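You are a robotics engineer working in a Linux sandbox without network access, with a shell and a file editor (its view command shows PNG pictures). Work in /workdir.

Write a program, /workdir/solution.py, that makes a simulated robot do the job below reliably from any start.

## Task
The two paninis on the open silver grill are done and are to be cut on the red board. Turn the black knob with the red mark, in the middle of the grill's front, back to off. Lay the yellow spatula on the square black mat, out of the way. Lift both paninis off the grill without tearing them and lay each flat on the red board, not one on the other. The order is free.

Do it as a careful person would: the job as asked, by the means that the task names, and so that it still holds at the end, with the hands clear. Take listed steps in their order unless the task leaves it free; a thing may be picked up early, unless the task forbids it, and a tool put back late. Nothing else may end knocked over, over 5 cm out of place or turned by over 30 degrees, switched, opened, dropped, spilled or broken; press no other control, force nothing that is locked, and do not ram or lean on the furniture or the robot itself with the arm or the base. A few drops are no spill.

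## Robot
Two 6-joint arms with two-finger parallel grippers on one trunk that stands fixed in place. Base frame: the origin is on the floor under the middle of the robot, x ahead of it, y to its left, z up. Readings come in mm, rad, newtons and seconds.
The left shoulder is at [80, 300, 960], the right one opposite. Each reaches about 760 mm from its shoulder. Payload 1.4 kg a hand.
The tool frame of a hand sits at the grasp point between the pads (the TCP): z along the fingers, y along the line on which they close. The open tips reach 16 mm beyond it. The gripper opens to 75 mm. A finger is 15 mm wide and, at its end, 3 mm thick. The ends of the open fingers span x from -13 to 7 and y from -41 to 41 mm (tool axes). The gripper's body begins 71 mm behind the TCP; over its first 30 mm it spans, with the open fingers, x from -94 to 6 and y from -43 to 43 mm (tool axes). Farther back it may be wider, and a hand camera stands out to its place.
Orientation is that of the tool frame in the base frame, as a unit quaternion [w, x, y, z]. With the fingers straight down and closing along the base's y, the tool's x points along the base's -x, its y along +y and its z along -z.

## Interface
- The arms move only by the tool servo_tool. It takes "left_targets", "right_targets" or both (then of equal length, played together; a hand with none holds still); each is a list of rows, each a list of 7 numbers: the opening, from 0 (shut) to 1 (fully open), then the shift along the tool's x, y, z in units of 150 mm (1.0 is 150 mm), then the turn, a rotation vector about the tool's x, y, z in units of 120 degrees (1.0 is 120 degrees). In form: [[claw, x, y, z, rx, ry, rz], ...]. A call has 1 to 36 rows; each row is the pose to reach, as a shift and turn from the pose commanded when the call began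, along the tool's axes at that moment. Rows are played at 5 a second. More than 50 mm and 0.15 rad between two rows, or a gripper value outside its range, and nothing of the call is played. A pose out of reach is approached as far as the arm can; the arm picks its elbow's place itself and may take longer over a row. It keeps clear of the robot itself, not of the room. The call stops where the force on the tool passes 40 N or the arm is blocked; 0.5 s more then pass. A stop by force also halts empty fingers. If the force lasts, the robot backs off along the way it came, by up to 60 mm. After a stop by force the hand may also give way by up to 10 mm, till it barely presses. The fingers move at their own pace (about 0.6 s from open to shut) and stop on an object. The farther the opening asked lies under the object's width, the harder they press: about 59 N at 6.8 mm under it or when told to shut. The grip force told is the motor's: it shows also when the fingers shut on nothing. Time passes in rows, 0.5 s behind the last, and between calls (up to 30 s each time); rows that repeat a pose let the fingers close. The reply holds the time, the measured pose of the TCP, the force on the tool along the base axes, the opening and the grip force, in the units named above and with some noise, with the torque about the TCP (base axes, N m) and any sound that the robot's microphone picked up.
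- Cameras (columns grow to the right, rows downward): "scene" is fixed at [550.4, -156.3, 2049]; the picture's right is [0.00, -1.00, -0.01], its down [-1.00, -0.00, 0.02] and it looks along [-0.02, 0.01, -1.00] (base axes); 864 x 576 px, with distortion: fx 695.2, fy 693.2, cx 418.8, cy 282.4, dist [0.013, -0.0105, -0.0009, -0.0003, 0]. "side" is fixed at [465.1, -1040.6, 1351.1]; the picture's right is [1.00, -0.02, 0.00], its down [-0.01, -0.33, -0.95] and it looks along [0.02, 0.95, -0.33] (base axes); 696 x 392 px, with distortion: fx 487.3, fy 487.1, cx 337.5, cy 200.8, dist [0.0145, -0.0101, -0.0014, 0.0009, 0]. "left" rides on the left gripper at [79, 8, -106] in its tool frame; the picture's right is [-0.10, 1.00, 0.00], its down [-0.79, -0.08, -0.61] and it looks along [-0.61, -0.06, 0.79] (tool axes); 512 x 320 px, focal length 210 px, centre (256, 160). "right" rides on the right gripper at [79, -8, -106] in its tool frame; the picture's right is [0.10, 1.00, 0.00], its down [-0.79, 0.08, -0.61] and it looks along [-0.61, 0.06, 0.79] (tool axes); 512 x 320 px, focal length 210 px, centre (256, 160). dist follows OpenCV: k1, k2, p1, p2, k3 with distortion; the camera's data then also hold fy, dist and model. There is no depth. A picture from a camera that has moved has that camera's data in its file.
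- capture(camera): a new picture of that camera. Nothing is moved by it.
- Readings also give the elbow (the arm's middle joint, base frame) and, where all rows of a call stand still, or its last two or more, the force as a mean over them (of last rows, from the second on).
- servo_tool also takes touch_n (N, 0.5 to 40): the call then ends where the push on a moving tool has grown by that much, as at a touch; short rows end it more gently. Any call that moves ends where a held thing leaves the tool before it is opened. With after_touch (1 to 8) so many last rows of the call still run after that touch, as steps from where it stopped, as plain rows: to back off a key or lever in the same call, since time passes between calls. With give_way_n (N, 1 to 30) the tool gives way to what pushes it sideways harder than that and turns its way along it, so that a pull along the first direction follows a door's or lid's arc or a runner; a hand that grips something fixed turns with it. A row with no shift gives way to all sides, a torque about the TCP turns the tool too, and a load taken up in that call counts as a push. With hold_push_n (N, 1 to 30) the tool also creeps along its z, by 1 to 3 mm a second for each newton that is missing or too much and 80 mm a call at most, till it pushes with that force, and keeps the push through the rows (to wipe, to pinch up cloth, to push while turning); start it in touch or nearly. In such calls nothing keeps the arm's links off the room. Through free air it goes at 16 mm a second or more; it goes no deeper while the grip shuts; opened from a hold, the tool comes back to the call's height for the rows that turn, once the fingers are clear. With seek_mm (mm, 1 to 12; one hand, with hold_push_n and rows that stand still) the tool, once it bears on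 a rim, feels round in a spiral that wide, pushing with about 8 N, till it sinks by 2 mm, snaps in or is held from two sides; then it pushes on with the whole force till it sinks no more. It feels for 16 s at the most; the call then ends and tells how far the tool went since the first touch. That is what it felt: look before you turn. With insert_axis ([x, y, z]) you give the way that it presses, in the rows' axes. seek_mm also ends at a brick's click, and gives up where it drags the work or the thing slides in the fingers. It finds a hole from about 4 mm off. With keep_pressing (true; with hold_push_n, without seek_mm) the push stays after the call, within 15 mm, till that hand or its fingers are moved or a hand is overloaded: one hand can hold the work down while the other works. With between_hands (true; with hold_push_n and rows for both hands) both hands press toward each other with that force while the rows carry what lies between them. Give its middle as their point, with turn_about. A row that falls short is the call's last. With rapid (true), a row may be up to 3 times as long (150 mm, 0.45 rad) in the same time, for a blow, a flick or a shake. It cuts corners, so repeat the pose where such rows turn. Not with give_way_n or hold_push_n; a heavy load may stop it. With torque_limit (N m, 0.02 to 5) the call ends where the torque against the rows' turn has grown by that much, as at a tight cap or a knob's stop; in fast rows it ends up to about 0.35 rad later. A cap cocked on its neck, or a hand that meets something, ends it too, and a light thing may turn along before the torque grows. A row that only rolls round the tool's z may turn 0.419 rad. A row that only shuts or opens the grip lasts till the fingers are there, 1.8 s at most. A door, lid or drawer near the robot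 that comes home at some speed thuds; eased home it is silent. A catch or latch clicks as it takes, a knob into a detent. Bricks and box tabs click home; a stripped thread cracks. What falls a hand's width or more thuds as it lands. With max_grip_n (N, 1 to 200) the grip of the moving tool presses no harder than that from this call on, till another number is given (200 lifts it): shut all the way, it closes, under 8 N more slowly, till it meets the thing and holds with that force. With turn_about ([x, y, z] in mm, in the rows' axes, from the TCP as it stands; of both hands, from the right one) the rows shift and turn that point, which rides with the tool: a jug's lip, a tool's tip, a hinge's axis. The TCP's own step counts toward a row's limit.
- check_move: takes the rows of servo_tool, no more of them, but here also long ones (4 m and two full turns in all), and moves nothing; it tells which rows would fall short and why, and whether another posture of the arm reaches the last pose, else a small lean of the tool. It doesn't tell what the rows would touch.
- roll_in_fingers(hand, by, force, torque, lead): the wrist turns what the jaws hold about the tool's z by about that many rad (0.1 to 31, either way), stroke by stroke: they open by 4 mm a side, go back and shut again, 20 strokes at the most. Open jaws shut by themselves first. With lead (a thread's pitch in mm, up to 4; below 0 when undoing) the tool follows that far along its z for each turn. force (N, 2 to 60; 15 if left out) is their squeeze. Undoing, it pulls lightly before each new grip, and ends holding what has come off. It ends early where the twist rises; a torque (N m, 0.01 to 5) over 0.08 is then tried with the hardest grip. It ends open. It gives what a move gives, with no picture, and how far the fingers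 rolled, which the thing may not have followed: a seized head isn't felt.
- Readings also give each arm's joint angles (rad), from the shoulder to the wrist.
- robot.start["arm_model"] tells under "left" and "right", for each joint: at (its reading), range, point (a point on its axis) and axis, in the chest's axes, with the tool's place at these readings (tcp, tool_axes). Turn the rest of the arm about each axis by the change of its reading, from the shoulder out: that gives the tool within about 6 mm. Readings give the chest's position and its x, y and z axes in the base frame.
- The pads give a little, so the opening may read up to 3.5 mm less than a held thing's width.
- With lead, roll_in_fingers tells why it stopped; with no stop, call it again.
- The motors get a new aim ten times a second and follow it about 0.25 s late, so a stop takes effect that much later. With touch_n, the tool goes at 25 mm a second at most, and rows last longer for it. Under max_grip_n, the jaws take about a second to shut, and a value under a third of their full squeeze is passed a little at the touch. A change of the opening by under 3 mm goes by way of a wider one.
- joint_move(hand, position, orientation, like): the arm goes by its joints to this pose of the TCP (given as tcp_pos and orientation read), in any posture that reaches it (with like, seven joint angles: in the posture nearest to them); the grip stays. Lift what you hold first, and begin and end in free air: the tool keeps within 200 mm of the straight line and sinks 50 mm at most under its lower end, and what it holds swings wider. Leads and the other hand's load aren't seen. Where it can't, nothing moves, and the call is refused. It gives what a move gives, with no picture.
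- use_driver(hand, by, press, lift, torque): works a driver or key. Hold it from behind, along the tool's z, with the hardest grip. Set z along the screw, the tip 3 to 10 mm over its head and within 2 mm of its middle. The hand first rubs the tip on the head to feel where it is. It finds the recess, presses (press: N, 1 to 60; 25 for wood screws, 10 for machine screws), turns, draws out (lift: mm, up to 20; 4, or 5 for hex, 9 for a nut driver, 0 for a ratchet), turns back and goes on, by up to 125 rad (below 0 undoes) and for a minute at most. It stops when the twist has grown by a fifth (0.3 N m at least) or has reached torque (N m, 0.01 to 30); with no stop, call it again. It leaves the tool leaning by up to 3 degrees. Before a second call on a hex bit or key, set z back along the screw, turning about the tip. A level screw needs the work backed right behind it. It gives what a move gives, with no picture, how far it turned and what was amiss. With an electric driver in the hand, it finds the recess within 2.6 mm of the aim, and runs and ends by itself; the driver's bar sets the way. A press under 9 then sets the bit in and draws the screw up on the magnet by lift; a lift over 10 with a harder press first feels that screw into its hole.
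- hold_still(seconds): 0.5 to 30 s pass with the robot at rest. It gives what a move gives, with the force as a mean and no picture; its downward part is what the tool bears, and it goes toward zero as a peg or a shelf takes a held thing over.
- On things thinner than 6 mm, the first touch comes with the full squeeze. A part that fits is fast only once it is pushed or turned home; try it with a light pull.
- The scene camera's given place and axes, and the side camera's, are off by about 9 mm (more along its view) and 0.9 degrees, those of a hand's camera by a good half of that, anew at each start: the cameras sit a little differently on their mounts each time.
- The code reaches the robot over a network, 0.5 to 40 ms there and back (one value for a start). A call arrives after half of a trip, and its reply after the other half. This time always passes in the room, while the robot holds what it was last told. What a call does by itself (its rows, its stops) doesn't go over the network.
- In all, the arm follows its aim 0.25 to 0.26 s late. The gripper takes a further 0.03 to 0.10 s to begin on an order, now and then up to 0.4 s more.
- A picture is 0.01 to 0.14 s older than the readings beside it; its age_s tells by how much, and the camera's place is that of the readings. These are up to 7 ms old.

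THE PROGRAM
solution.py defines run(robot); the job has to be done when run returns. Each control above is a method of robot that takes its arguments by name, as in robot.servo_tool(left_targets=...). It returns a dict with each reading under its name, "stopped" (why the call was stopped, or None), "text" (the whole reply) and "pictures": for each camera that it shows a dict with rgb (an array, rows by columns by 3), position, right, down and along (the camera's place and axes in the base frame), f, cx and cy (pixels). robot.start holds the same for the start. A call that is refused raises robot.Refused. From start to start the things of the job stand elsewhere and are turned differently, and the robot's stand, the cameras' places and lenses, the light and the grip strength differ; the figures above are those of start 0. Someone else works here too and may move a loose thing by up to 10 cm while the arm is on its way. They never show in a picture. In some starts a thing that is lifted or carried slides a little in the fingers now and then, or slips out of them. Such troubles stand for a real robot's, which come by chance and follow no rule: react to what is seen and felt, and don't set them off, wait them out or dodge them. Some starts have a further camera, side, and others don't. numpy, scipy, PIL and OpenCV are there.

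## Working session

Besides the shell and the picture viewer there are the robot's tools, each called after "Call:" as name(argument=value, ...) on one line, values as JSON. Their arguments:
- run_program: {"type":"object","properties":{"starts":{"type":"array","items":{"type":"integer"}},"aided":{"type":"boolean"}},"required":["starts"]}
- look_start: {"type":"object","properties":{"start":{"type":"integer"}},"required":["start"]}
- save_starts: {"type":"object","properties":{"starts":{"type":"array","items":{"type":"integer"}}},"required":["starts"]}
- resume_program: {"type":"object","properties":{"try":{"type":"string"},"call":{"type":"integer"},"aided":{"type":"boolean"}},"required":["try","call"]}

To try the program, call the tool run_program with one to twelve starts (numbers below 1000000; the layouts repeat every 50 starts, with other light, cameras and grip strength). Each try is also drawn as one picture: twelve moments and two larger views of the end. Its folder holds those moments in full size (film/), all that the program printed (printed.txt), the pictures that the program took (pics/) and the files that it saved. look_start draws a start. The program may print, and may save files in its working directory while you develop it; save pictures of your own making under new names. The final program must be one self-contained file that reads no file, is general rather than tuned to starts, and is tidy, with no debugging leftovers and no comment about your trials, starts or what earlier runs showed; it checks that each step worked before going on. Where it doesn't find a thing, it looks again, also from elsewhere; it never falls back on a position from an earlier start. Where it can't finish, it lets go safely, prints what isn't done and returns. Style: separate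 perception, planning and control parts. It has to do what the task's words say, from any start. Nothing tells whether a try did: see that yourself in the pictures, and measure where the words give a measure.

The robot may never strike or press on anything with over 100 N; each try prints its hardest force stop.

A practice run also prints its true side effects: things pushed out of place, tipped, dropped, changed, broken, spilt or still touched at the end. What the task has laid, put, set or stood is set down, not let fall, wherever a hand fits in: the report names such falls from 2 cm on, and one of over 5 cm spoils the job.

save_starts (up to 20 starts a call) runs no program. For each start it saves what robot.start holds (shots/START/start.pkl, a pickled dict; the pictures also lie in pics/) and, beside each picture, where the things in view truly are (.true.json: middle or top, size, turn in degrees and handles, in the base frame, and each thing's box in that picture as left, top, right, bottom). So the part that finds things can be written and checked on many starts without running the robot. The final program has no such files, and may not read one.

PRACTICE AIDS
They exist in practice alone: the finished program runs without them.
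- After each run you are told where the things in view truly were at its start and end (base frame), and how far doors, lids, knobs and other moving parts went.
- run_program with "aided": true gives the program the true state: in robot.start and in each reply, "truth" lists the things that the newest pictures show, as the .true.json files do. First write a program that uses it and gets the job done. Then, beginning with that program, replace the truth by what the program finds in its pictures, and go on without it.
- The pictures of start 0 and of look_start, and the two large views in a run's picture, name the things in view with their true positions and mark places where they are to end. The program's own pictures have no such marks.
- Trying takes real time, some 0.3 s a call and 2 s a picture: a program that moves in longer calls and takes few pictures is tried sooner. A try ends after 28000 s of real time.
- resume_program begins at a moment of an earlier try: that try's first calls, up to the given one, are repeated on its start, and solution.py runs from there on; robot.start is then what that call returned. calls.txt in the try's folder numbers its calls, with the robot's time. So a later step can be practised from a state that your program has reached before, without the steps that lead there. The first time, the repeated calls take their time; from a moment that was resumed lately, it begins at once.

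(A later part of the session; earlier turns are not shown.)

```bash
cd /workdir; cat src/c_hand.py; cat src/e_arm.py
```

```text
# ======================================================================================
# Perception: the hand cameras
# ======================================================================================

def finger_rims(opening):
    return [(FINGER + [0, opening / 2, 0]) * [1, side, 1] for side in (1, -1)]


class HandCamera:
    """Takes its white from the counter and its true place from the fingers that it shows."""

    def __init__(self, picture, tool, opening):
        view = View(picture)
        grid = Grid(view, COUNTER_Z, 4.0)
        x, y = np.moveaxis(grid.points[..., :2] - tool.p[:2], -1, 0)
        self.white = counter_colour(grid.warp(view.rgb)[(np.abs(x - 150) < 70) & (np.abs(y) < 330)])
        self.shades, self.mount_shift = [], np.zeros(3)
        self.learn_mount(picture, tool, opening)

    def view(self, picture, tool, opening):
        self.learn_mount(picture, tool, opening)
        view = View(picture, self.mount_shift).balance(self.white)
        body = np.array(list(itertools.product((6, -94), (-45, 45), (-54, -80))))
        hidden = np.zeros(view.visible.shape, np.uint8)
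        for part in (*finger_rims(opening), body):
            cv2.fillConvexPoly(hidden, cv2.convexHull(view.project(tool.apply(part)).astype(np.int32)), 1)
        view.visible = 1.0 - cv2.dilate(hidden, np.ones((5, 5), np.uint8)).astype(np.float32)
        return view

    def learn_mount(self, picture, tool, opening):
        """In the mean of several pictures the open fingers stay sharp and the rest fades."""
        if opening < MAX_OPENING - 2:
            return
        view = View(picture)
        self.shades.append(-np.log(view.rgb.mean(axis=2, dtype=np.float32) + 8))
        fingers = traced(*[resample(rim, 80) for rim in finger_rims(opening)])
        seen, share = search_contour(view, np.mean(self.shades, axis=0), fingers, tool,
                                     (4, 4, 4, 0.1, 0.1, 0.1), (-6, 0, 6))
        if DEBUG: self.share = share
        if share > 0.3:
            self.mount_shift = (tool.p - seen.p) @ view.pose.R


def search_contour(view, image, contour, guess, spread, shifts, favoured=lambda pose: False):
    """The best fit from starts that are shifted across the view by these lengths."""
    starts = [guess.shifted(view.pose.R[:, :2] @ shift) for shift in itertools.product(shifts, shifts)]
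    fits = [fit_contour(view, image, contour, guess, spread, (12, 8, 5, 3), start) for start in starts]
    best, _ = max(fits, key=lambda fit: fit[1] + 0.3 * favoured(fit[0]))
    return fit_contour(view, image, contour, guess, spread, (5, 3, 3), best)


@dataclass(frozen=True)
class Knob:
    pose: Pose              # at the middle of its disc: x inward along its axis, z toward off
    angle: float            # degrees clockwise from off
    lit: bool               # its red mark glows while the grill is on

    @property
    def off(self):
        return abs(self.angle) < 6 and not self.lit


def knob_pose(plate):
    return plate @ Pose(KNOB_OFFSET, np.column_stack([KNOB_AXIS, [0, 1, 0], np.cross(KNOB_AXIS, [0, 1, 0])]))


def panel_patch(view, image, knob, height):
    """A map as seen on a plane in front of the knob's disc, with the places left and up of it."""
    left, up = np.meshgrid(np.arange(-110, 110, 0.5), np.arange(-70, 70, 0.5))
    pixels = view.project(knob.apply(np.stack([np.full_like(up, -height), left, up], axis=-1)))
    clear = cv2.erode(sample(view.visible, pixels), np.ones((9, 9), np.uint8)) > 0.9
    return sample(image, pixels), clear, left, up


def line_direction(patch, region, left, up, angles):
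    """Of these angles, clockwise from up, the one along which a patch has the straightest edges."""
    to_up, to_left = (slope[region] for slope in np.gradient(cv2.GaussianBlur(patch, (0, 0), 1.5)))
    left, up = left[region], up[region]

    def sharpness(angle):
        c, s = np.cos(np.radians(angle)), np.sin(np.radians(angle))
        sums = np.bincount((10 * (left * c + up * s) + 1500).astype(int), to_left * c + to_up * s, 3000)
        return (gaussian_filter1d(sums, 5.0) ** 2).sum()

    return float(max(angles, key=sharpness))


def corrected_range(view, knob):
    """Move the knob along the line of sight until the grill's front shows at its true height."""
    patch, clear, left, up = panel_patch(view, view.light, knob, 0.0)
    clear &= np.abs(left) < 90
    counts, up = clear.sum(axis=1), up[:, 0]
    slope = np.gradient(gaussian_filter1d((patch * clear).sum(axis=1) / np.maximum(counts, 1), 1.5))
    slope *= minimum_filter1d(counts, 9) > 20
    top, bottom = np.argmin(slope * (np.abs(up - 34) < 6)), np.argmax(slope * (np.abs(up + 37) < 6))
    scale = PANEL_HEIGHT / max(up[top] - up[bottom], 1.0)
    return knob.shifted((scale - 1) * (knob.p - view.pose.p)) if abs(scale - 1) < 0.09 else knob


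def measure_knob(view, guess, shifts=(0,)):
    """The black disc near a guess, preferring one that bears a red mark; or None."""
    bearings = np.linspace(0, 2 * np.pi, 48, endpoint=False)
    rim = traced(KNOB_RADIUS * np.column_stack([0 * bearings, np.sin(bearings), np.cos(bearings)]))
    shade, mark = np.log(view.light + 0.05), ramp(view.redness, 0.12, 0.25)

    def glows(pose):
        patch, _, left, up = panel_patch(view, mark, pose, KNOB_BAR_HEIGHT)
        return patch[np.hypot(left, up) < KNOB_RADIUS].sum() > 20

    pose, share = search_contour(view, ramp(shade, -0.3, -1.9), rim, guess, (12, 12, 12, 0, 0, 0), shifts, glows)
    if DEBUG: print(f"   knob share {share:.2f} {pose.p}", end=" ")
    if share < 0.5:
        return None
    patch, clear, left, up = panel_patch(view, shade, pose, 0.0)
    casing = line_direction(patch, clear & (np.abs(up) > 29), left, up, np.arange(80, 100, 0.5)) - 90
    pose = corrected_range(view, pose @ Pose(np.zeros(3), turn([1, 0, 0], casing)))
    patch, clear, left, up = panel_patch(view, shade, pose, 0.7 * KNOB_BAR_HEIGHT)
    angle = line_direction(patch, clear & (np.hypot(left, up) < 14), left, up, range(-45, 135))
    if DEBUG: print(f"{pose.p} casing {casing:.1f} angle {angle:.1f} lit {glows(pose)}")
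    return Knob(pose, angle, glows(pose))


def measure_spatula(view, guess):
    pose, share = search_contour(view, view.yellow, traced(SPATULA_OUTLINE), guess,
                                 (12, 12, 7, 3, 3, 4), (-15, 0, 15))
    if DEBUG: print(f"   spatula share {share:.2f} {pose.p - guess.p} {pose.yaw - guess.yaw:.1f}")
    level = Pose.flat(0, 0, 0, pose.yaw)
    return level.shifted(pose.apply(SPATULA_NECK) - level.apply(SPATULA_NECK)) if share > 0.55 else None


def measure_panini(view, guess, end):
    """Where it lies, true above all at that end; or None.

    Its picture tells the bearing well, but the range only roughly.
    """
    solid = np.vstack([guess.outline + UP * z for z in (1.0, PANINI_THICKNESS - 1.0)])
    pose, share = search_contour(view, view.bread, silhouette(solid), guess.pose,
                                 (8, 8, 6, 2, 2, 3), (-12, 0, 12))
    shift, sight = pose.apply(end) - guess.pose.apply(end), unit(pose.apply(end) - view.pose.p)
    farther = shift @ sight
    if DEBUG: print(f"   panini share {share:.2f} {shift} farther {farther:.1f} {np.degrees(rotvec(pose.R @ guess.pose.R.T))}")
    return guess.pose.shifted(shift - 0.6 * farther * sight) if share > 0.6 and abs(farther) < 35 else None


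# ======================================================================================
# Control: one arm
# ======================================================================================

FAST, CAREFUL, SLOW = 1.0, 0.55, 0.2        # shares of the longest step that a row may take
ROW_LIMITS = np.array([47.0, 8.0])          # mm and degrees
NO_TRIM = Pose(np.zeros(3), np.eye(3))


def paced(way, speed):
    """Rows along a list of poses that start and end gently."""
    gaps = np.array([a.gap(b) for a, b in zip(way, way[1:])])
    effort = np.r_[0, np.cumsum((gaps / ROW_LIMITS).max(axis=1) / speed + 1e-6)]
    t = np.linspace(0, 1, int(1.4 * effort[-1]) + 2)[1:]
    marks = np.interp((t - 0.4 * np.sin(2 * np.pi * t) / (2 * np.pi)) * effort[-1], effort, range(len(way)))
    legs = np.minimum(marks.astype(int), len(way) - 2)
    return [way[leg].toward(way[leg + 1], mark - leg) for leg, mark in zip(legs, marks)]


class Arm:
    """Moves a hand to poses as they are read, making up for the friction of its soft joints."""

    def __init__(self, robot, hand):
        self.robot, self.hand, self.reply = robot, hand, robot.start
        self.kinematics = Kinematics(robot.start, hand)
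        self.camera = HandCamera(robot.start["pictures"][hand], self.pose, self.width)
        side = 1 if hand == "left" else -1
        self.home = Pose(np.array([270.0, side * 500.0, 1060.0]), hand_axes(side * 20, 15))
        self.opening = MAX_OPENING
        self.taken_at = None            # where the hand took what it holds
        self.target = self.pose         # where the hand should be
        self.command = self.pose        # what the robot was last told
        self.trim = NO_TRIM             # from the one to the other
        self.adrift = False             # whether the command is only known roughly

    @property
    def pose(self):
        w, x, y, z = self.reply[f"{self.hand}_orientation"]
        return Pose(np.array(self.reply[f"{self.hand}_tcp_pos"], float),
                    Rotation.from_quat([x, y, z, w]).as_matrix())

    @property
    def width(self):
        return self.reply[f"{self.hand}_gripper_width"]

    def _play(self, poses, **options):
        commands = [Pose(pose.p + self.trim.p, self.trim.R @ pose.R) for pose in poses]
        lead_in = int(np.max(np.array(self.command.gap(commands[0])) / ROW_LIMITS))
        commands[:0] = [self.command.toward(commands[0], (i + 1) / (lead_in + 1)) for i in range(lead_in)]
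        self.target = poses[-1]
        for first in range(0, len(commands), 36):
            part = commands[first:first + 36]
            steps = [self.command.inverse() @ command for command in part]
            rows = [np.r_[self.opening / MAX_OPENING, step.p / 150, rotvec(step.R) / np.radians(120)].tolist()
                    for step in steps]
            try:
                self.reply = self.robot.servo_tool(**{f"{self.hand}_targets": rows}, **options)
            except self.robot.Refused as refusal:
                self._give_up(f"a move was refused: {refusal}")
            self.command = part[-1]
            if DEBUG: self.report(len(rows))
            self._check_arrival()

    def _check_arrival(self):
        if "left the tool" in (self.reply["stopped"] or ""):
            self.taken_at = None
        distance, angle = self.pose.gap(Pose(self.command.p - self.trim.p, self.trim.R.T @ self.command.R))
        if self.reply["stopped"] or "out of reach" in self.reply["text"]:
            self.command, self.trim, self.adrift = self.pose, NO_TRIM, True
        if self.reply["stopped"] or distance > 35 or angle > 12:
            self._give_up(self.reply["stopped"] or f"the {self.hand} hand fell short of its aim")

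    def _give_up(self, reason):
        self.target, self.trim = self.pose, NO_TRIM
        raise Trouble(reason)

    def anchor(self):
        """After a move that was cut short, tell the robot in absolute terms where the hand belongs."""
        if self.adrift:
            x, y, z, w = Rotation.from_matrix(self.target.R).as_quat()
            with suppress(self.robot.Refused):
                self.reply = self.robot.joint_move(
                    hand=self.hand, position=self.target.p.tolist(), orientation=[w, x, y, z],
                    like=list(self.reply[f"{self.hand}_joint angles"]))
                self.command, self.trim, self.adrift = self.target, NO_TRIM, False
                if DEBUG: self.report(0)

    def follow(self, *legs, speed=CAREFUL):
        """Each leg is a list of poses; the hand slows down between legs."""
        rows, start = [], self.target
        for leg in legs:
            rows += paced([start] + leg, speed)
            start = leg[-1]
        self._play(rows)

    def move(self, *goals, speed=CAREFUL):
        self.follow(*[[goal] for goal in goals], speed=speed)

    def travel(self, goal, obstacles, load=None):
        """Go to a pose over the obstacles; load is the shape of what is held."""
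        shape = np.vstack([hand_body(self.hand), finger_tips(MAX_OPENING)] + ([] if load is None else [load]))
        margins = (25, 12) if load is None else (25, 15, 5)
        routes = (plan_route(self.kinematics, self.target, goal, shape, obstacles, margin) for margin in margins)
        route = next(filter(None, routes), None)
        if route is None:
            raise Trouble(f"the {self.hand} arm finds no free way")
        self.trim = NO_TRIM
        self.follow(route, speed=FAST if load is None else CAREFUL)

    def lift(self, goal):
        """Friction works the other way now, so the trim of the way down is dropped."""
        self.trim = NO_TRIM
        self.move(self.kinematics.drawn_in(goal, 16), speed=SLOW)

    def withdraw(self):
        """Draw the fingers back and up, which also bends a stretched arm."""
        with suppress(Trouble):
            self.move(self.kinematics.drawn_in(self.target.advanced(-35).shifted(20 * UP), 25))

    def settle(self, tolerance, rounds=3):
        """Shift the command until the reading matches the target."""
        for _ in range(rounds):
            distance, angle = self.pose.gap(self.target)
            if distance < tolerance and angle < tolerance:
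                return
            shift = np.clip(self.target.p - self.pose.p, -12, 12)
            spin = np.clip(rotvec(self.target.R @ self.pose.R.T), -0.05, 0.05)
            self.trim = Pose(np.clip(self.trim.p + shift, -22, 22), rot(spin) @ self.trim.R)
            self._play([self.target])

    def relax(self):
        """Aim at where the hand is, so that it no longer leans on what it holds."""
        self.target, self.trim = self.pose, NO_TRIM
        self._play([self.target])

    def shut(self, force):
        """Close the fingers with that force; returns how wide the held thing is."""
        self.opening = 0.0
        for _ in range(3):
            with suppress(Trouble):
                self._play([self.target] * 2, max_grip_n=force)
                if self.reply[f"{self.hand}_grasp_force"] > 0.5 * force:
                    break
        self.taken_at = self.pose
        return self.width

    def open(self, opening=MAX_OPENING):
        self.opening, self.taken_at = opening, None
        self._play([self.target])

    def look(self):
        picture = self.robot.capture(camera=self.hand)["pictures"][self.hand]
        return self.camera.view(picture, self.pose, self.width)
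```

```bash
cd /workdir; cat src/d_plan.py
```

```text
# ======================================================================================
# Planning: reach, room and routes
# ======================================================================================

class Trouble(Exception):
    """A step did not work; the job lets go, looks again and carries on."""


class Kinematics:
    """An arm: a turning base, three joints that bend in one upright plane, and a wrist."""

    JOINTS = [0, 1, 3, 4, 5, 6]

    def __init__(self, start, hand):
        model = start["arm_model"][hand]
        chest = Pose(np.array(start["chest position"], float), np.array(start["chest axes"], float).T)
        self.rest = np.array(model["at"])[self.JOINTS]
        self.low, self.high = np.array(model["range"])[self.JOINTS].T
        self.points = chest.apply(model["point"])[self.JOINTS]
        self.axes = unit(np.array(model["axis"])[self.JOINTS]) @ chest.R.T
        self.tool = chest @ Pose(np.array(model["tcp"]), rot(rotvec(np.array(model["tool_axes"]).T)))
        self.wrist = np.r_[self.tool.local(self.points[5])[:2], self.tool.local(self.points[4])[2]]
        corners = np.vstack([self.points[1:4], self.tool.apply(self.wrist)])
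        self.links = np.linalg.norm(np.diff(corners, axis=0), axis=1)
        self.shoulder = np.array([np.linalg.norm((self.points[1] - self.points[0])[:2]), self.points[1, 2]])
        self.sense = np.sign(self._angles(self.forward(self.rest + 0.01)) - self._angles(self.tool))
        self.zero = self.rest - self.sense * self._angles(self.tool)

    def _angles(self, tool):
        upper, fore, wrist = self.links
        fingers = tool.R[:, 2]
        x, y, z = tool.apply(self.wrist) - self.points[0] * [1, 1, 0]
        out, side = unit(np.array([[x, y, 0], [-y, x, 0]]))
        pitch = np.pi - np.arctan2(fingers @ out, -fingers[2])
        ahead, up = [np.hypot(x, y), z] - self.shoulder - wrist * np.array([np.sin(pitch), np.cos(pitch)])
        bend = np.arccos(np.clip((ahead ** 2 + up ** 2 - upper ** 2 - fore ** 2) / (2 * upper * fore), -1, 1))
        lean = np.arctan2(ahead, up) - np.arctan2(fore * np.sin(bend), upper + fore * np.cos(bend))
        pin = (out * np.cos(pitch) - UP * np.sin(pitch)) @ tool.R
        return np.array([np.arctan2(y, x), lean, bend, pitch - lean - bend,
                         np.arccos(fingers @ side), np.arctan2(-pin[1], pin[0])])

    def solve(self, tool):
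        return self.sense * self._angles(tool) + self.zero

    def forward(self, angles):
        tool = self.tool
        for point, axis, change in reversed(list(zip(self.points, self.axes, angles - self.rest))):
            R = rot(axis * change)
            tool = Pose(point - R @ point, R) @ tool
        return tool

    def reaches(self, tools, spare=0.0):
        """Whether the arm gets to all poses with that many mm to spare before any limit."""
        low, high = self.low + spare / 150, self.high - spare / 150
        low[2] = self.zero[2] + 2 * np.arccos(1 - (spare + 0.5) / self.links[:2].sum())
        return all(np.all(low < angles) and np.all(angles < high) for angles in map(self.solve, tools))

    def drawn_in(self, tool, spare):
        """The pose itself, or if that stretches the arm too far, the next one toward the shoulder."""
        inward = unit((self.points[0] - tool.p) * [1, 1, 0])
        poses = (tool.shifted(step * inward) for step in range(0, 90, 3))
        return next((pose for pose in poses if self.reaches([pose], spare)), tool)


@dataclass(frozen=True)
class Block:
    """An upright box with rounded corners, given by the middle of its top."""
    top: Pose
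    size: tuple
    rounding: float = 0.0

    def distance(self, points):
        """Seen from above; negative inside."""
        beyond = np.abs(self.top.local(points)[:, :2]) - np.array(self.size) / 2 + self.rounding
        return (np.linalg.norm(np.maximum(beyond, 0), axis=1) + np.minimum(beyond.max(axis=1), 0)
                - self.rounding)


COUNTER = Block(Pose.flat(COUNTER_FRONT + 350, 0, COUNTER_Z, 0), (700, 3000))


def panini_block(panini):
    size = np.ptp(panini.outline, axis=0)[:2] + 4
    return Block(panini.pose.shifted(UP * PANINI_THICKNESS), tuple(size), size[1] / 2)


@dataclass(frozen=True)
class Scene:
    plate: Pose = None
    board: Pose = None
    mat: Pose = None
    spatula: Pose = None
    paninis: tuple = ()

    @property
    def surfaces(self):
        known = ((self.plate, PLATE_SIZE), (self.board, BOARD_SIZE), (self.mat, MAT_SIZE))
        return [COUNTER] + [Block(pose, size) for pose, size in known if pose]

    @property
    def obstacles(self):
        blocks = self.surfaces + [panini_block(panini) for panini in self.paninis]
        if self.plate:
            blocks += [Block(self.plate @ Pose.flat(*top, 0), size) for top, size in GRILL_PARTS]
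        if self.spatula:
            blocks += [Block(self.spatula @ Pose.flat(*top, 0), size) for top, size in SPATULA_PARTS]
        return blocks

    def support(self, points):
        """The height of the surface under each point."""
        return np.max([np.where(block.distance(points) < 0, block.top.p[2], COUNTER_Z)
                       for block in self.surfaces], axis=0)

    @property
    def complete(self):
        return all((self.plate, self.board, self.mat, self.spatula)) and len(self.paninis) == 2

    def without(self, panini):
        return replace(self, paninis=tuple(other for other in self.paninis if other is not panini))


def read_scene(scene, view):
    """Add to a scene what it lacks and this view shows."""
    scene = replace(scene, plate=scene.plate or find_plate(view), board=scene.board or find_board(view),
                    mat=scene.mat or find_mat(view))
    return replace(scene, spatula=scene.spatula or find_spatula(view, scene.support),
                   paninis=max(scene.paninis, tuple(find_paninis(view, scene.support)), key=len))


def follow_surfaces(scene, view):
    """The same scene, unless the view shows that the board or the mat has been moved."""
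    def moved(old, new):
        return old and new and (old.gap(new)[0] > 15 or abs(wrap(new.yaw - old.yaw, 90)) > 6)

    board, mat = find_board(view), find_mat(view)
    if DEBUG: print("   hover", board and (board.p - scene.board.p), mat and (mat.p - scene.mat.p))
    if moved(scene.board, board):
        carried = board @ scene.board.inverse()
        scene = replace(scene, board=board, paninis=tuple(
            replace(panini, pose=carried @ panini.pose) if panini.pose.p[2] == BOARD_Z else panini
            for panini in scene.paninis))
    return replace(scene, mat=mat) if moved(scene.mat, mat) else scene


def finger_tips(opening):
    """Shapes are spheres in tool axes: x, y, z and radius."""
    return np.array([[x, side * opening / 2, z, 2] for x, _, z in FINGER[1:3] for side in (1, -1)])


def hand_body(hand, opening=MAX_OPENING):
    fingers = np.array([[6, 10, -15, 2], [6, 24, -55, 2], [-58, 24, -62, 2]]) + [0, opening / 2, 0, 0]
    flanks = np.vstack([fingers, [-94, 43, -71, 2], [0, 38, -100, 6]])
    camera = np.r_[CAMERA + [0, 8 if hand == "left" else -8, 0], 15]
    return np.vstack([flanks, flanks * [1, -1, 1, 1], camera, [40, 0, -106, 8], [-44, 0, -166, 50]])


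def rise(tool, shape, obstacles, margin):
    """How far the tool must go up for its shape to clear the obstacles; negative if it does."""
    points, reach = tool.apply(shape[:, :3]), shape[:, 3] + margin
    return max(np.where(block.distance(points) < reach, block.top.p[2] + reach - points[:, 2], -np.inf).max()
               for block in obstacles)


def plan_route(kinematics, start, goal, shape, obstacles, margin):
    """The joints' straight way between two poses, raised just enough to pass over everything."""
    first, last = kinematics.solve(start), kinematics.solve(goal)
    count = 3 + int(np.abs(last - first).max() / 0.02)
    way = [kinematics.forward(angles) for angles in np.linspace(first, last, count)]
    places = np.array([tool.p for tool in way])
    needed = places[:, 2] + [max(rise(tool, shape, obstacles, margin), 0) for tool in way]
    travelled = np.r_[0, np.cumsum(np.linalg.norm(np.diff(places[:, :2], axis=0), axis=1) + 2)]
    heights = (needed - 1.2 * np.abs(travelled[:, None] - travelled)).max(axis=1)
    route = [kinematics.drawn_in(tool.at_height(z), 10) for tool, z in zip(way, heights)]
    raised = [tool for tool, extra in zip(route, heights - places[:, 2]) if extra > 1]
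    return route + [goal] if kinematics.reaches(raised, 4) else None


# ======================================================================================
# Planning: grasps and places
# ======================================================================================

LOOKOUTS = [(hand, Pose(np.array([360.0, y, 1170.0]), hand_axes(0, 12)))
            for hand, y in (("right", -480), ("right", -200), ("left", 200))]


def knob_view(knob):
    """A tool pose from which the camera looks along the knob's axis."""
    R = knob.R @ hand_axes(0, 50)
    return Pose(knob.apply([-80, 0, 0]), R)


def knob_grasp(knob, angle, standoff=0.0):
    """The pads on both flanks of the bar, with the camera under the knob when it is off."""
    R = knob.R @ turn([1, 0, 0], angle) @ hand_axes(0, 90 - KNOB_SLANT)
    return Pose(knob.apply([-KNOB_TIP_GAP - standoff, 0, 0]) - R @ [-2, 0, 14], R)


@dataclass(frozen=True)
class Transfer:
    """Which hand takes the spatula, and how it holds it in the spatula's frame."""
    hand: str
    hold: Pose
    goal: Pose
    onto_mat: bool = True


def spatula_holds(limit):
    """Holds across the neck with the reach that each must have to spare; the least awkward first."""
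    options = itertools.product((0, 180), (0, 15, 30), range(-42, 43, 7), (40, 28, 16))
    rated = [(0.3 * tilt + abs(lean) + 0.7 * (40 - spare), hand_axes(heading, tilt, lean), spare)
             for heading, tilt, lean, spare in options]
    holds = []
    for awkwardness, R, spare in sorted(rated, key=lambda option: option[0]):
        if awkwardness <= limit:
            hold = Pose(SPATULA_NECK - R @ [-2, 0, 5], R).advanced(6)
            lowest = hold.apply(finger_tips(SPATULA_OPENING)[:, :3])[:, 2].min()
            holds.append((hold.advanced(min(lowest - 1, 0) / -R[2, 2]), spare))
    return holds


def spatula_load(hold):
    """The shape of the held spatula, for planning its route."""
    return np.insert(hold.local(SPATULA_PROFILE[::2] * [1, 0, 0]), 3, 5, axis=1)


def spatula_view(tool):
    return tool.advanced(-45).shifted(25 * UP)


def laid_spatula(scene, x, y, yaw):
    pose = Pose.flat(x, y, 0, yaw)
    return pose.at_height(scene.support(pose.apply(SPATULA_FEET)).mean())


def spatula_margin(spatula, mat):
    """How far the spatula's outline stays inside the mat."""
    return -Block(mat, MAT_SIZE).distance(spatula.apply(SPATULA_OUTLINE)).max()


def mat_places(scene):
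    """Along a diagonal, where the whole spatula fits; those clear of the counter's edge first."""
    places = []
    for skew, corner in itertools.product((0, 8, -8), (45, 135, 225, 315)):
        yaw = scene.mat.yaw + corner + skew
        places.append(laid_spatula(scene, *(scene.mat.p - 12 * turn(UP, yaw)[:, 0])[:2], yaw))
    return sorted(places, key=lambda place: COUNTER.distance(place.apply(SPATULA_FEET)).max() > 0)


def relay_places(scene):
    """Places between the shoulders where one hand can leave the spatula for the other."""
    def free(place):
        outline = place.apply(SPATULA_OUTLINE)
        feet = place.apply(SPATULA_FEET)
        return (COUNTER.distance(outline).max() < -5
                and all(np.abs(block.distance(feet)).min() > 25 for block in scene.surfaces)
                and all(panini_block(panini).distance(outline).min() > 30 for panini in scene.paninis))

    spots = sorted(itertools.product(range(420, 541, 30), range(-60, 121, 30)),
                   key=lambda spot: np.hypot(spot[0] - 480, spot[1] - 20))
    return list(filter(free, (laid_spatula(scene, x, y, yaw) for x, y in spots for yaw in range(0, 360, 20))))


def spatula_transfers(scene, arms, holds, start, goals):
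    obstacles = replace(scene, spatula=None).obstacles

    def possible(hand, tool, spare):
        way = [spatula_view(tool), tool.shifted(SPATULA_LIFT * UP), tool.advanced(-35), tool]
        return (arms[hand].reaches(way, spare)
                and all(rise(pose, hand_body(hand, SPATULA_OPENING), obstacles, 4 + spare / 5) < 0 for pose in way))

    for (hold, spare), hand in itertools.product(holds, arms):
        if possible(hand, start @ hold, spare):
            yield from (Transfer(hand, hold, goal) for goal in goals if possible(hand, goal @ hold, spare))


def plan_spatula(scene, arms):
    """Straight to the mat if one hand reaches both; else to where the other hand can take over."""
    def direct(limit):
        return spatula_transfers(scene, arms, spatula_holds(limit), scene.spatula, goals)

    def relayed(limit):
        holds = spatula_holds(limit)
        for transfer in spatula_transfers(scene, arms, holds, scene.spatula, relay_places(scene)):
            other = {hand: kinematics for hand, kinematics in arms.items() if hand != transfer.hand}
            if any(spatula_transfers(scene, other, holds, transfer.goal, goals)):
                yield replace(transfer, onto_mat=False)

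    goals = mat_places(scene)
    return next(itertools.chain(direct(42), relayed(30), relayed(42), direct(70), relayed(70)), None)


def spatula_place(scene, kinematics, transfer, hold):
    """The tool pose that lays the held spatula down, on the mat as it lies now."""
    goals = [transfer.goal]
    if transfer.onto_mat and spatula_margin(transfer.goal, scene.mat) < 0:
        goals = mat_places(scene) + relay_places(scene)
    return next((goal @ hold for goal in goals if kinematics.reaches([(goal @ hold).shifted(35 * UP)], 5)), None)


@dataclass(frozen=True)
class Pinch:
    """A hold on one end of a panini, which is wider in the middle than the gripper opens."""
    hand: str
    heading: float          # from the panini's length axis
    tilt: float
    offset: float           # to the left, so that both fingers pass the blunt end

    @property
    def end(self):
        """Where the fingers meet the panini, in its frame."""
        return Pose.flat(0, 0, 0, self.heading).apply([-55, self.offset, 10])

    def tool(self, panini, short):
        """With the TCP that far short of the middle and the fingertips just off the ground."""
        frame = panini @ Pose.flat(0, 0, 0, self.heading)
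        R = hand_axes(0, self.tilt)
        return frame @ Pose(np.array([-short, self.offset, PINCH_TIP_GAP - (R @ FINGER[2])[2]]), R)

    def view(self, panini):
        """In front of the panini, with the camera no lower than its top."""
        tool = self.tool(panini, 90)
        return tool.shifted(max(25, panini.p[2] + PANINI_THICKNESS - tool.apply(CAMERA)[2]) * UP)

    @property
    def load(self):
        """The shape of the held panini, whose far end droops."""
        tool = self.tool(Pose.flat(0, 0, 0, -self.heading), PINCH_SEAT)
        return np.insert(tool.local([[-45, 0, 18], [5, 24, 0], [5, -24, 0], [50, 0, -16]]), 3, 20, axis=1)


def lifted(tool):
    """Where a panini is taken from a grasp: up, and a little toward the robot."""
    return tool.shifted(PANINI_LIFT * UP - 15 * unit(tool.R[:, 2] * [1, 1, 0]))


def end_offset(panini, heading):
    """How far the middle of the near end lies to the left, looking along a heading."""
    ahead, left, _ = (resample(panini.outline, 200) @ turn(UP, heading)).T
    end = left[ahead < ahead.min() + 16]
    return float(end.min() + end.max()) / 2


def plan_pinch(scene, arms, panini):
    obstacles = scene.without(panini).obstacles
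    options = sorted(itertools.product(range(-30, 31, 5), range(20, 76, 5), (12, 8, 4)),
                     key=lambda option: 0.07 * option[0] ** 2 + abs(option[1] - 46) - 2.5 * option[2])
    for (skew, tilt, spare), end, hand in itertools.product(options, (0, 180), arms):
        pinch = Pinch(hand, end + skew, tilt, end_offset(panini, end + skew))
        way = [pinch.view(panini.pose), pinch.tool(panini.pose, 75), pinch.tool(panini.pose, PINCH_PUSH)]
        if (arms[hand].reaches(way + [lifted(way[-1])], spare)
                and all(rise(tool, hand_body(hand), obstacles, 2 + 0.6 * spare) < 0 for tool in way)):
            return pinch
    return None


def panini_margin(panini, scene):
    """How far a panini stays inside the board and away from the other things on it."""
    footprint = panini.footprint
    others = [block for block in scene.without(panini).obstacles if block.top.p[2] > BOARD_Z]
    return min([-Block(scene.board, BOARD_SIZE).distance(footprint).max()]
               + [block.distance(footprint).min() - ELBOW_ROOM for block in others])


def unserved(scene):
    """The paninis that do not yet lie free on the board, nearest first."""
    return sorted((panini for panini in scene.paninis if panini_margin(panini, scene) < -3),
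                  key=lambda panini: panini.pose.gap(scene.board)[0])


def plan_serving(scene, kinematics, panini, pinch):
    """Where on the board the held panini goes, and with which tilt of the hand.

    The first takes the far half, so that the second is not carried over it.
    """
    obstacles, board = scene.obstacles, Block(scene.board, BOARD_SIZE)
    empty = all(board.distance(other.footprint).min() > 0 for other in scene.paninis)
    wish = scene.board.p + (np.array([65, 20, 0]) if empty else np.array([-75, -15, 0]))
    spots = scene.board.apply(list(itertools.product(range(-130, 131, 10), range(-70, 71, 10), [0])))

    def cost(place):
        margin = panini_margin(replace(panini, pose=place), scene)
        awkward = 0.1 * np.linalg.norm(place.p - wish) + 0.1 * abs(wrap(place.yaw + pinch.heading + 30))
        return awkward - min(margin, 40) if margin > 8 else np.inf

    places = [Pose.flat(*spot, heading - pinch.heading) for spot in spots[::2] for heading in range(-90, 91, 15)]
    for price, place in sorted(zip(map(cost, places), places), key=lambda pair: pair[0]):
        if price == np.inf:
            break
        for tilt in sorted(range(25, 61, 5), key=lambda tilt: abs(tilt - pinch.tilt - 1))[:5]:
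            tool = replace(pinch, tilt=tilt).tool(place, PINCH_SEAT)
            if (kinematics.reaches([tool, tool.shifted(60 * UP)], 15)
                    and rise(tool, hand_body(pinch.hand), obstacles, 12) < 0):
                return tool
    return None


def plan_panini(scene, arms):
    """The next panini to take and the pinch for it, provided that there is a place for it."""
    for panini, hands in itertools.product(unserved(scene), [arms] + [{hand: arms[hand]} for hand in arms]):
        pinch = plan_pinch(scene, hands, panini)
        if pinch and plan_serving(scene.without(panini), arms[pinch.hand], panini, pinch):
            return panini, pinch
    return None
```

```bash
cd /workdir; cat src/f_job.py
```

```text
# ======================================================================================
# Control: the job
# ======================================================================================

def need(found, complaint):
    if found is None:
        raise Trouble(complaint)
    return found


class Job:
    ATTEMPTS = {"knob": 4, "spatula": 8, "paninis": 9}

    def __init__(self, robot):
        self.robot = robot
        self.arms = {hand: Arm(robot, hand) for hand in ("right", "left")}
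        self.reach = {hand: arm.kinematics for hand, arm in self.arms.items()}
        self.advance = overhead_advance(overhead_view(robot.start["pictures"]["scene"]))
        self.drift = np.zeros(3)        # the overhead camera's error, as measured at the knob
        self.scene = read_scene(Scene(), self.overhead(robot.start))
        self.knob = None

    def work(self):
        steps = {"knob": self.switch_off, "spatula": self.move_spatula, "paninis": self.serve_panini}
        attempts = Counter()
        if not self.scene.complete:
            self.survey()
        while todo := [name for name in self.left_to_do() if attempts[name] < self.ATTEMPTS[name]]:
            attempts[todo[0]] += 1
            try:
                steps[todo[0]]()
            except Trouble as trouble:
                print(f"{todo[0]}: {trouble}")
                self.let_go()
            self.survey()
        for complaint in self.left_to_do().values():
            print(f"Not done: {complaint}.")

    def left_to_do(self):
        scene, todo = self.scene, {}
        if not (self.knob and self.knob.off):
            todo["knob"] = "the knob is not at off"
        if not (scene.spatula and scene.mat and spatula_margin(scene.spatula, scene.mat) > -12):
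            todo["spatula"] = "the spatula is not on the mat"
        if not scene.board or len(scene.paninis) < 2 or unserved(scene):
            todo["paninis"] = "the paninis are not both on the board"
        return todo

    # Looking and keeping safe ----------------------------------------------------------

    def overhead(self, reply=None):
        reply = reply or self.robot.capture(camera="scene")
        view = overhead_view(reply["pictures"]["scene"], self.advance)
        view.pose = view.pose.shifted(self.drift)
        return view

    def views(self):
        """The counter from overhead; then again, and from each raised hand."""
        yield self.overhead()
        yield self.overhead()
        for hand, lookout in LOOKOUTS:
            with suppress(Trouble):
                self.arms[hand].travel(lookout, self.scene.obstacles)
                yield self.arms[hand].look()
            self.park()

    def survey(self):
        self.park()
        scene = Scene()
        for view in self.views():
            scene = read_scene(scene, view)
            if scene.complete:
                break
        self.scene = replace(scene, plate=scene.plate or self.scene.plate)
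        self.park()
        if DEBUG: self.tell()

    def park(self):
        for arm in self.arms.values():
            for _ in range(3):
                if arm.target.gap(arm.home)[0] < 30:
                    arm.anchor()
                    break
                try:
                    arm.travel(arm.home, self.scene.obstacles)
                except Trouble:
                    arm.withdraw()

    def let_go(self):
        """After a failed step: put back what is still held, open the hands and draw them away."""
        for arm in self.arms.values():
            if arm.taken_at and arm.width > 8:
                with suppress(Trouble):
                    if arm.target.gap(arm.taken_at)[0] > 60:
                        z = max(arm.taken_at.p[2] + PANINI_LIFT, arm.target.p[2])
                        arm.move(arm.target.at_height(z), arm.taken_at.at_height(z))
                    arm.move(arm.taken_at, speed=SLOW)
            if arm.target.gap(arm.home)[0] > 30:
                with suppress(Trouble):
                    arm.open(KNOB_OPENING if arm.width < 13 else MAX_OPENING)
                arm.withdraw()
            arm.opening = MAX_OPENING

    # The knob --------------------------------------------------------------------------

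    def find_knob(self, arm):
        """Look at the grill's front, from other places too if need be."""
        guess = self.knob.pose if self.knob else knob_pose(need(self.scene.plate, "the grill is not in sight"))
        for shift in ([0, 0, 0], [-40, 20, 10], [-40, -20, 10]):
            arm.travel(knob_view(guess).shifted(shift), self.scene.obstacles)
            knob = measure_knob(arm.look(), guess, (0,) if self.knob else (-30, -15, 0, 15, 30))
            if knob and (knob.lit or self.knob):
                if not self.knob:
                    self.drift = (knob.pose.p - guess.p) * [1, 1, 0]
                self.knob = knob
                return knob
        raise Trouble("the knob with the red mark is not in sight")

    def switch_off(self):
        arm = self.arms["right"]
        knob = self.find_knob(arm)
        if knob.off:
            return
        arm.opening = 50.0
        arm.travel(knob_grasp(knob.pose, knob.angle, 25), [COUNTER])
        arm.settle(2.5)
        knob = need(measure_knob(arm.look(), knob.pose), "the knob is not between the fingers")
        standoff = self.grip_bar(arm, knob)
        arm.follow([knob_grasp(knob.pose, angle, standoff) for angle in np.linspace(knob.angle, -2.0, 20)])
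        arm.relax()
        arm.target = arm.target.shifted(-5 * knob.pose.R[:, 0])
        arm.open(KNOB_OPENING)
        arm.move(arm.target.shifted(-25 * knob.pose.R[:, 0]))
        arm.opening = MAX_OPENING
        if not self.find_knob(arm).off:
            raise Trouble(f"the knob stands at {self.knob.angle:.0f} degrees")

    @staticmethod
    def grip_bar(arm, knob):
        """The fingers' gap tells whether they hold the bar, sit on its broad foot or have missed it."""
        arm.opening, standoff = KNOB_OPENING, 0.0
        arm.move(knob_grasp(knob.pose, knob.angle, 18), speed=SLOW)
        for _ in range(3):
            arm.move(knob_grasp(knob.pose, knob.angle, standoff), speed=SLOW)
            arm.settle(2.5, rounds=2)
            if DEBUG: arm.look()
            width = arm.shut(KNOB_GRIP)
            if 4 < width < 13:
                return standoff
            arm.open(KNOB_OPENING)
            standoff += 5 if width > 4 else -5
        raise Trouble("the fingers missed the knob's bar")

    # Carrying --------------------------------------------------------------------------

    def carry(self, arm, load, choose_place, lift):
        """Bring the load over its place; choose anew if the board or the mat has been moved."""
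        for _ in range(3):
            place = need(choose_place(self.scene), "there is no place to lay it")
            arm.travel(place.shifted(lift * UP), self.scene.obstacles, load)
            before = self.scene
            self.scene = follow_surfaces(before, self.overhead())
            if self.scene is before:
                arm.settle(4, rounds=2)
                return place
        raise Trouble("its place keeps moving")

    # The spatula -----------------------------------------------------------------------

    def move_spatula(self):
        spatula = need(self.scene.spatula, "the spatula is not in sight")
        need(self.scene.mat, "the mat is not in sight")
        transfer = need(plan_spatula(self.scene, self.reach), "no hand can take it to the mat")
        arm, hold = self.arms[transfer.hand], transfer.hold
        arm.travel(spatula_view(spatula @ hold), self.scene.obstacles)
        seen = need(measure_spatula(arm.look(), spatula), "it is not where it was")
        grasp = seen @ hold
        arm.opening = SPATULA_OPENING
        arm.move(grasp.advanced(-35))
        arm.settle(3, rounds=2)
        arm.move(grasp, speed=SLOW)
        arm.settle(4, rounds=2)
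        if DEBUG: arm.look()
        if not 12 < arm.shut(SPATULA_GRIP) < 32:
            raise Trouble("the fingers missed its neck")
        hold = hold.at_height(arm.pose.p[2] - spatula.p[2])
        arm.lift(arm.target.shifted(SPATULA_LIFT * UP))
        self.scene = replace(self.scene, spatula=None)
        place = self.carry(arm, spatula_load(hold), lambda scene: spatula_place(scene, arm.kinematics, transfer, hold), 35)
        arm.move(place.shifted(-10 * UP), speed=SLOW)
        arm.open(SPATULA_OPENING)
        arm.move(place.shifted(45 * UP))
        arm.opening = MAX_OPENING
        self.scene = replace(self.scene, spatula=place @ hold.inverse())

    # The paninis -----------------------------------------------------------------------

    def serve_panini(self):
        need(self.scene.board, "the board is not in sight")
        panini, pinch = need(plan_panini(self.scene, self.reach), "none can be taken to a free place")
        if DEBUG: print("PINCH", pinch, panini.pose.p, panini.pose.yaw)
        arm = self.arms[pinch.hand]
        self.pinch_panini(arm, panini, pinch)
        height = arm.pose.p[2] - pinch.tool(panini.pose, 0).p[2]
        arm.lift(lifted(arm.target))
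        if DEBUG: arm.look()
        self.scene = self.scene.without(panini)
        place = self.carry(arm, pinch.load, lambda scene: plan_serving(scene, arm.kinematics, panini, pinch), PANINI_LIFT)
        if DEBUG: arm.look()
        place = place.shifted(height * UP)
        arm.move(place.shifted(-9 * UP), speed=SLOW)
        if DEBUG: arm.look()
        arm.open()
        back = -unit(place.R[:, 2] * [1, 1, 0])
        arm.move(place.shifted(15 * UP + 25 * back), place.shifted(65 * UP + 40 * back))

    def pinch_panini(self, arm, panini, pinch):
        """Slide the open fingers along its sides until it fills them, and squeeze it lightly.

        If they close far, they have only its very end and must go farther on.
        """
        arm.travel(pinch.view(panini.pose), self.scene.obstacles)
        lying = need(measure_panini(arm.look(), panini, pinch.end), "it is not where it was")
        arm.move(pinch.tool(lying, 84))
        arm.settle(2.5, rounds=2)
        if DEBUG: arm.look()
        arm.move(pinch.tool(lying, 70), speed=SLOW)
        arm.settle(2, rounds=2)
        short = PINCH_PUSH
        for retry, least_width in enumerate((56, 54, 52, 48)):
            grasp = pinch.tool(lying, short).shifted(-1.5 * retry * UP)
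            arm.move(arm.kinematics.drawn_in(grasp, 3), speed=SLOW)
            arm.settle(3, rounds=1)
            if DEBUG: arm.look()
            width = arm.shut(PANINI_TOUCH)
            if least_width < width < 72 and arm.shut(PANINI_GRIP) > 38:
                return
            arm.open()
            short -= np.clip(0.8 * (63 - width), 6, 22)
        raise Trouble("the fingers found no good hold on it")


def run(robot):
    Job(robot).work()
```

```bash
cd /workdir; cat dev/debug.py; cat dev/s.py; cat dev/f.sh; ls; ls dev; grep -n "probe" solution.py | head
```

```text
# ---- development only ----
import pickle, traceback
DEBUG = True
np.set_printoptions(precision=1, suppress=True, linewidth=200)
_seen = set()
def _truth(r):
    global _seen
    out = []
    for t in r.get('truth', []):
        if t['name'] == 'function dial': out.append(f"K{t['now']}")
        if t['name'] == 'panini': out.append('P' + ','.join(str(int(v)) for v in t['centre']))
        if t['name'] in ('table mat', 'plastic board') and 'centre' in t: out.append(t['name'][-3].upper() + ','.join(str(int(v)) for v in t['centre']))
        if 'spatula' in t['name']: out.append('S' + ','.join(str(int(v)) for v in t['centre']) + f"/{t.get('yaw')}/{t.get('tilt')}")
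    new = [o for o in out if o not in _seen]; _seen = set(out)
    return ' '.join(new)
def _report(s, n):
    r, h = s.reply, s.hand
    import inspect
    who = [f.function for f in inspect.stack()[2:5]]
    e = s.pose.p - s.target.p
    extra = [x for x in r['text'].split('\n') if not x.startswith(('left_', 'right_', 'time', 'chest', 'stopped')) and 'joints allow' not in x]
    print(f"{r['time']:.1f} {h[0]} {who[1] if who[0]=='follow' else who[0]} n{n} p{s.pose.p.round().astype(int)} e{e} {s.pose.gap(s.target)[1]:.1f}d F{np.round(r[h+'_force']).astype(int)} M{np.round(np.array(r[h+'_moment'])*100).astype(int)} w{s.width} g{r[h+'_grasp_force']} {_truth(r)} {r['stopped'] or ''} {' | '.join(extra)}")
Arm.report = _report
def _tell(j):
    s = j.scene; f = lambda p: p and f"{p.p.round().astype(int)}{p.yaw:.0f}"
    print("SCENE", "G", f(s.plate), "B", f(s.board), "M", f(s.mat), "S", f(s.spatula), s.spatula and s.mat and round(spatula_margin(s.spatula, s.mat)), [(f(p.pose), s.board and round(panini_margin(p, s))) for p in s.paninis])
Job.tell = _tell
class Recorder:
    def __init__(s, robot): s._r = robot; s._last = robot.start; s._n = 0
    def __getattr__(s, k): return getattr(s._r, k)
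    def servo_tool(s, **kw):
        s._last = s._r.servo_tool(**kw); return s._last
    def capture(s, **kw):
        r = s._r.capture(**kw); s._n += 1
        pickle.dump({**r, 'reading': s._last}, open(f"c{s._n:02d}_{kw['camera']}.pkl", 'wb')); print(f"   pic c{s._n:02d}_{kw['camera']}")
        return r
_run = run
def run(robot):
    pickle.dump(robot.start, open('start.pkl', 'wb'))
    try: _run(Recorder(robot))
    except Exception: print(traceback.format_exc())
    print(' ' * 3000, end='END')
import sys,glob,re
# short digest of the logs of a run
for f in sorted(glob.glob(f'/workdir/runs/{sys.argv[1]}/printed.txt'),key=lambda f:int(f.split('start')[-1].split('/')[0])):
    L=open(f).read().split('\n'); out=[]
    for l in L:
        if re.match(r'(knob|spatula|paninis|Not done|Traceback|\w*Error)',l): out.append('!! '+l[:90])
        elif ' shut ' in l: out.append('w'+re.search(r' w([\d.]+)',l).group(1))
        elif 'knob share' in l and 'angle' in l: out.append('k'+re.search(r'angle (\S+)',l).group(1))
        elif 'spatula share' in l: out.append('S'+l.split()[2])
        elif 'panini share' in l: out.append('P'+l.split()[2]+'/'+re.search(r'farther (\S+)',l).group(1))
        elif 'out of reach' in l: out.append('OOR@'+l.split()[0])
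        elif ' n0 ' in l: out.append('anchor')
    sc=[l for l in L if l.startswith('SCENE')]
    print(f.split('/')[-2],' '.join(out),'||',re.sub(r'\s+',' ',sc[-1][sc[-1].index(' S '):]) if sc else '')
#!/bin/bash
# f.sh run t0 t1 [width]
grep -v 'hover' /workdir/runs/$1/printed.txt | sed -E 's/ +/ /g; s/stops so far.*//' | awk -v a="$2" -v b="$3" '{t=$1+0; if(t>0) on=(t>=a&&t<=b)} on' | cut -c1-${4:-170}
__pycache__
dev
pics
runs
shots
solution.py
src
start0
view
arm0.py
build.sh
debug.py
e1.py
e2.py
e3.py
e4.py
ed.py
f.sh
geo.py
kin.py
lib.py
mk.sh
mont.py
p.py
r.py
s.py
t1.py
t10.py
t11.py
t12.py
t13.py
t14.py
t15.py
t16.py
t17.py
t18.py
t19.py
t2.py
t20.py
t21.py
t22.py
t23.py
t24.py
t25.py
t26.py
t3.py
t4.py
t5.py
t6.py
t7.py
t8.py
t9.py
tab.py
v.py
w.py
x_grip.py
x_hold.py
x_probe.py
z.py
```

Call:
run_program(starts=[19,31,34,14,16,25,30,33,35,36,37,38], aided=true)

```text
start 19: the program ran to its end; ended at 170 s after 120 calls; force stops 0; side effects: none; picture: runs/020_start19/film.png
truly, at the start (base frame, mm): function dial middle [512.0, -518.0, 957.0], turned to 80.5 degrees (shut 0.0, open 80.0); high heat spatula middle [550.0, -181.0, 936.0], turned -90.0 degrees; table mat top [539.0, 194.0, 916.0], turned 3.0 degrees; panini middle [620.0, -457.0, 1024.0]; board top [550.0, -180.0, 921.0], turned 0.0 degrees; panini middle [616.0, -590.0, 1024.0]; table mat middle [539.0, 194.0, 913.0], turned 3.0 degrees; heat dial middle [512.0, -590.0, 956.0], turned to 216.0 degrees (shut 0.0, open 216.0); dinner plate middle [550.0, 600.0, 922.0], turned -90.0 degrees; panini grill middle [650.0, -520.0, 974.0], turned -90.0 degrees; top right drawer unit drawer middle [542.0, -590.0, 778.0], slid to 0.0 (shut 0.0, open 475.0);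 plastic board middle [550.0, -180.0, 915.0], turned 0.0 degrees; left cabinet drawer middle [542.0, 555.0, 778.0], slid to 0.0 (shut 0.0, open 475.0)
truly, at the end (base frame, mm): function dial middle [512.0, -518.0, 957.0], turned to -0.4 degrees (shut 0.0, open 80.0); high heat spatula middle [531.0, 177.0, 932.0], turned -43.0 degrees; table mat top [537.0, 189.0, 916.0], turned 3.0 degrees; panini middle [610.0, -174.0, 941.0]; board top [550.0, -180.0, 921.0], turned 0.0 degrees; panini middle [464.0, -226.0, 941.0]; heat dial middle [512.0, -590.0, 956.0], turned to 216.0 degrees (shut 0.0, open 216.0); panini grill middle [650.0, -520.0, 974.0], turned -90.0 degrees; top right drawer unit drawer middle [542.0, -590.0, 778.0], slid to 0.0 (shut 0.0, open 475.0); table mat middle [537.0, 189.0, 913.0], turned 3.0 degrees; plastic board middle [550.0, -180.0, 915.0], turned 0.0 degrees
truly, parts that move: function dial turns from 0 (shut) to 80 (open) degrees: 80.5 at the start, -3 to 80.5 on the way, -0.4 at the end; heat dial turns from 0 (shut) to 216 (open) degrees: 216 at the start, 216 to 216 on the way, 216 at the end; top right drawer unit drawer slides from 0 (shut) to 475 (open) mm: 0 at the start, 0 to 0 on the way, 0 at the end; left cabinet drawer slides from 0 (shut) to 475 (open) mm: 0 at the start, 0 to 0 on the way, 0 at the end; second right drawer unit drawer slides from 0 (shut) to 475 (open) mm: 0 at the start, 0 to 0 on the way, 0 at the end; upper grill plate turns from 0 (shut) to 21 (open) degrees: 2.6 at the start, 2.1 to 2.6 on the way, 2.1 at the end; grill lid turns from 0 (shut) to 90 (open) degrees: 90 at the start, 90 to 90 on the way, 90 at the end; middle cabinet drawer slides from 0 (shut) to 475 (open) mm: 0 at the start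, 0 to 0 on the way, 0 at the end
                                                                                                                                                                                                                                                                                                                                                                                                                                                                                                                                                                                                                                                                                                                                                                                                                                                                                                                                                                                                                                                                                                                                                                                                                                                                                                                                                                                                                                                                                                                                                                                                                                                                                                                                                                                                                                                                                                                                                                                                                                                                                                                                                                                                                                                                                                                                                                                                                                                              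                                                                                                                                   END

start 31: the program ran to its end; ended at 141 s after 99 calls; force stops 0; side effects: none; picture: runs/020_start31/film.png
truly, at the start (base frame, mm): function dial middle [512.0, -468.0, 957.0], turned to 80.5 degrees (shut 0.0, open 80.0); high heat spatula middle [550.0, -131.0, 936.0], turned -90.0 degrees; table mat top [491.0, 267.0, 916.0], turned 141.0 degrees; panini middle [620.0, -407.0, 1024.0]; board top [550.0, -130.0, 921.0], turned 0.0 degrees; panini middle [616.0, -540.0, 1024.0]; table mat middle [491.0, 267.0, 913.0], turned 141.0 degrees; heat dial middle [512.0, -540.0, 956.0], turned to 216.0 degrees (shut 0.0, open 216.0); top right drawer unit drawer middle [542.0, -540.0, 778.0], slid to 0.0 (shut 0.0, open 475.0); panini grill middle [650.0, -470.0, 974.0], turned -90.0 degrees; middle cabinet drawer middle [542.0, 35.0, 778.0], slid to 0.0 (shut 0.0, open 475.0); dinner plate middle [550.0, 650.0, 922.0], turned -90.0 degrees
truly, at the end (base frame, mm): function dial middle [512.0, -468.0, 957.0], turned to -0.8 degrees (shut 0.0, open 80.0); high heat spatula middle [495.0, 267.0, 932.0], turned 7.0 degrees; table mat top [491.0, 267.0, 916.0], turned 141.0 degrees; panini middle [615.0, -122.0, 941.0]; board top [550.0, -130.0, 921.0], turned 0.0 degrees; panini middle [472.0, -154.0, 941.0]; heat dial middle [512.0, -540.0, 956.0], turned to 216.0 degrees (shut 0.0, open 216.0); table mat middle [491.0, 267.0, 913.0], turned 141.0 degrees; dinner plate middle [550.0, 650.0, 922.0], turned -90.0 degrees; panini grill middle [650.0, -470.0, 974.0], turned -90.0 degrees; top right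 drawer unit drawer middle [542.0, -540.0, 778.0], slid to 0.0 (shut 0.0, open 475.0)
truly, parts that move: function dial turns from 0 (shut) to 80 (open) degrees: 80.5 at the start, -1.5 to 80.5 on the way, -0.8 at the end; heat dial turns from 0 (shut) to 216 (open) degrees: 216 at the start, 216 to 216 on the way, 216 at the end; top right drawer unit drawer slides from 0 (shut) to 475 (open) mm: 0 at the start, 0 to 0 on the way, 0 at the end; middle cabinet drawer slides from 0 (shut) to 475 (open) mm: 0 at the start, 0 to 0 on the way, 0 at the end; second right drawer unit drawer slides from 0 (shut) to 475 (open) mm: 0 at the start, 0 to 0 on the way, 0 at the end; upper grill plate turns from 0 (shut) to 21 (open) degrees: 2.6 at the start, 2.1 to 2.6 on the way, 2.1 at the end; grill lid turns from 0 (shut) to 90 (open) degrees: 90 at the start, 90 to 90 on the way, 90 at the end; left cabinet drawer slides from 0 (shut) to 475 (open) mm: 0 at the start, 0 to 0 on the way, 0 at the end
                                                                                                                                                                                                                                                                                                                                                                                                                                                                                                                                                                                                                                                                                                                                                                                                                                                                                                                                                                                                                                                                                                                                                                                                                                                                                                                                                                                                                                           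                                                                                                                                                                                                                                                                                                                                                                                                                                                                                                                                                                                                                                                                                                                                                                                                                                                                                                                                                                                                                                                                                                                                                      END

start 34: the program ran to its end; ended at 154 s after 108 calls; force stops 0; side effects: none; picture: runs/020_start34/film.png
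truly, at the start (base frame, mm): function dial middle [512.0, -518.0, 957.0], turned to 80.5 degrees (shut 0.0, open 80.0); high heat spatula middle [550.0, -181.0, 936.0], turned -90.0 degrees; table mat top [569.0, 152.0, 916.0], turned 174.0 degrees; panini middle [620.0, -457.0, 1024.0]; board top [550.0, -180.0, 921.0], turned 0.0 degrees; panini middle [616.0, -590.0, 1024.0]; heat dial middle [512.0, -590.0, 956.0], turned to 216.0 degrees (shut 0.0, open 216.0); table mat middle [569.0, 152.0, 913.0], turned 174.0 degrees; dinner plate middle [550.0, 600.0, 922.0], turned -90.0 degrees; top right drawer unit drawer middle [542.0, -590.0, 778.0], slid to 0.0 (shut 0.0, open 475.0); panini grill middle [650.0, -520.0, 974.0], turned -90.0 degrees; left cabinet drawer middle [542.0, 555.0, 778.0], slid to 0.0 (shut 0.0, open 475.0); plastic board middle [550.0, -180.0, 915.0], turned 0.0 degrees
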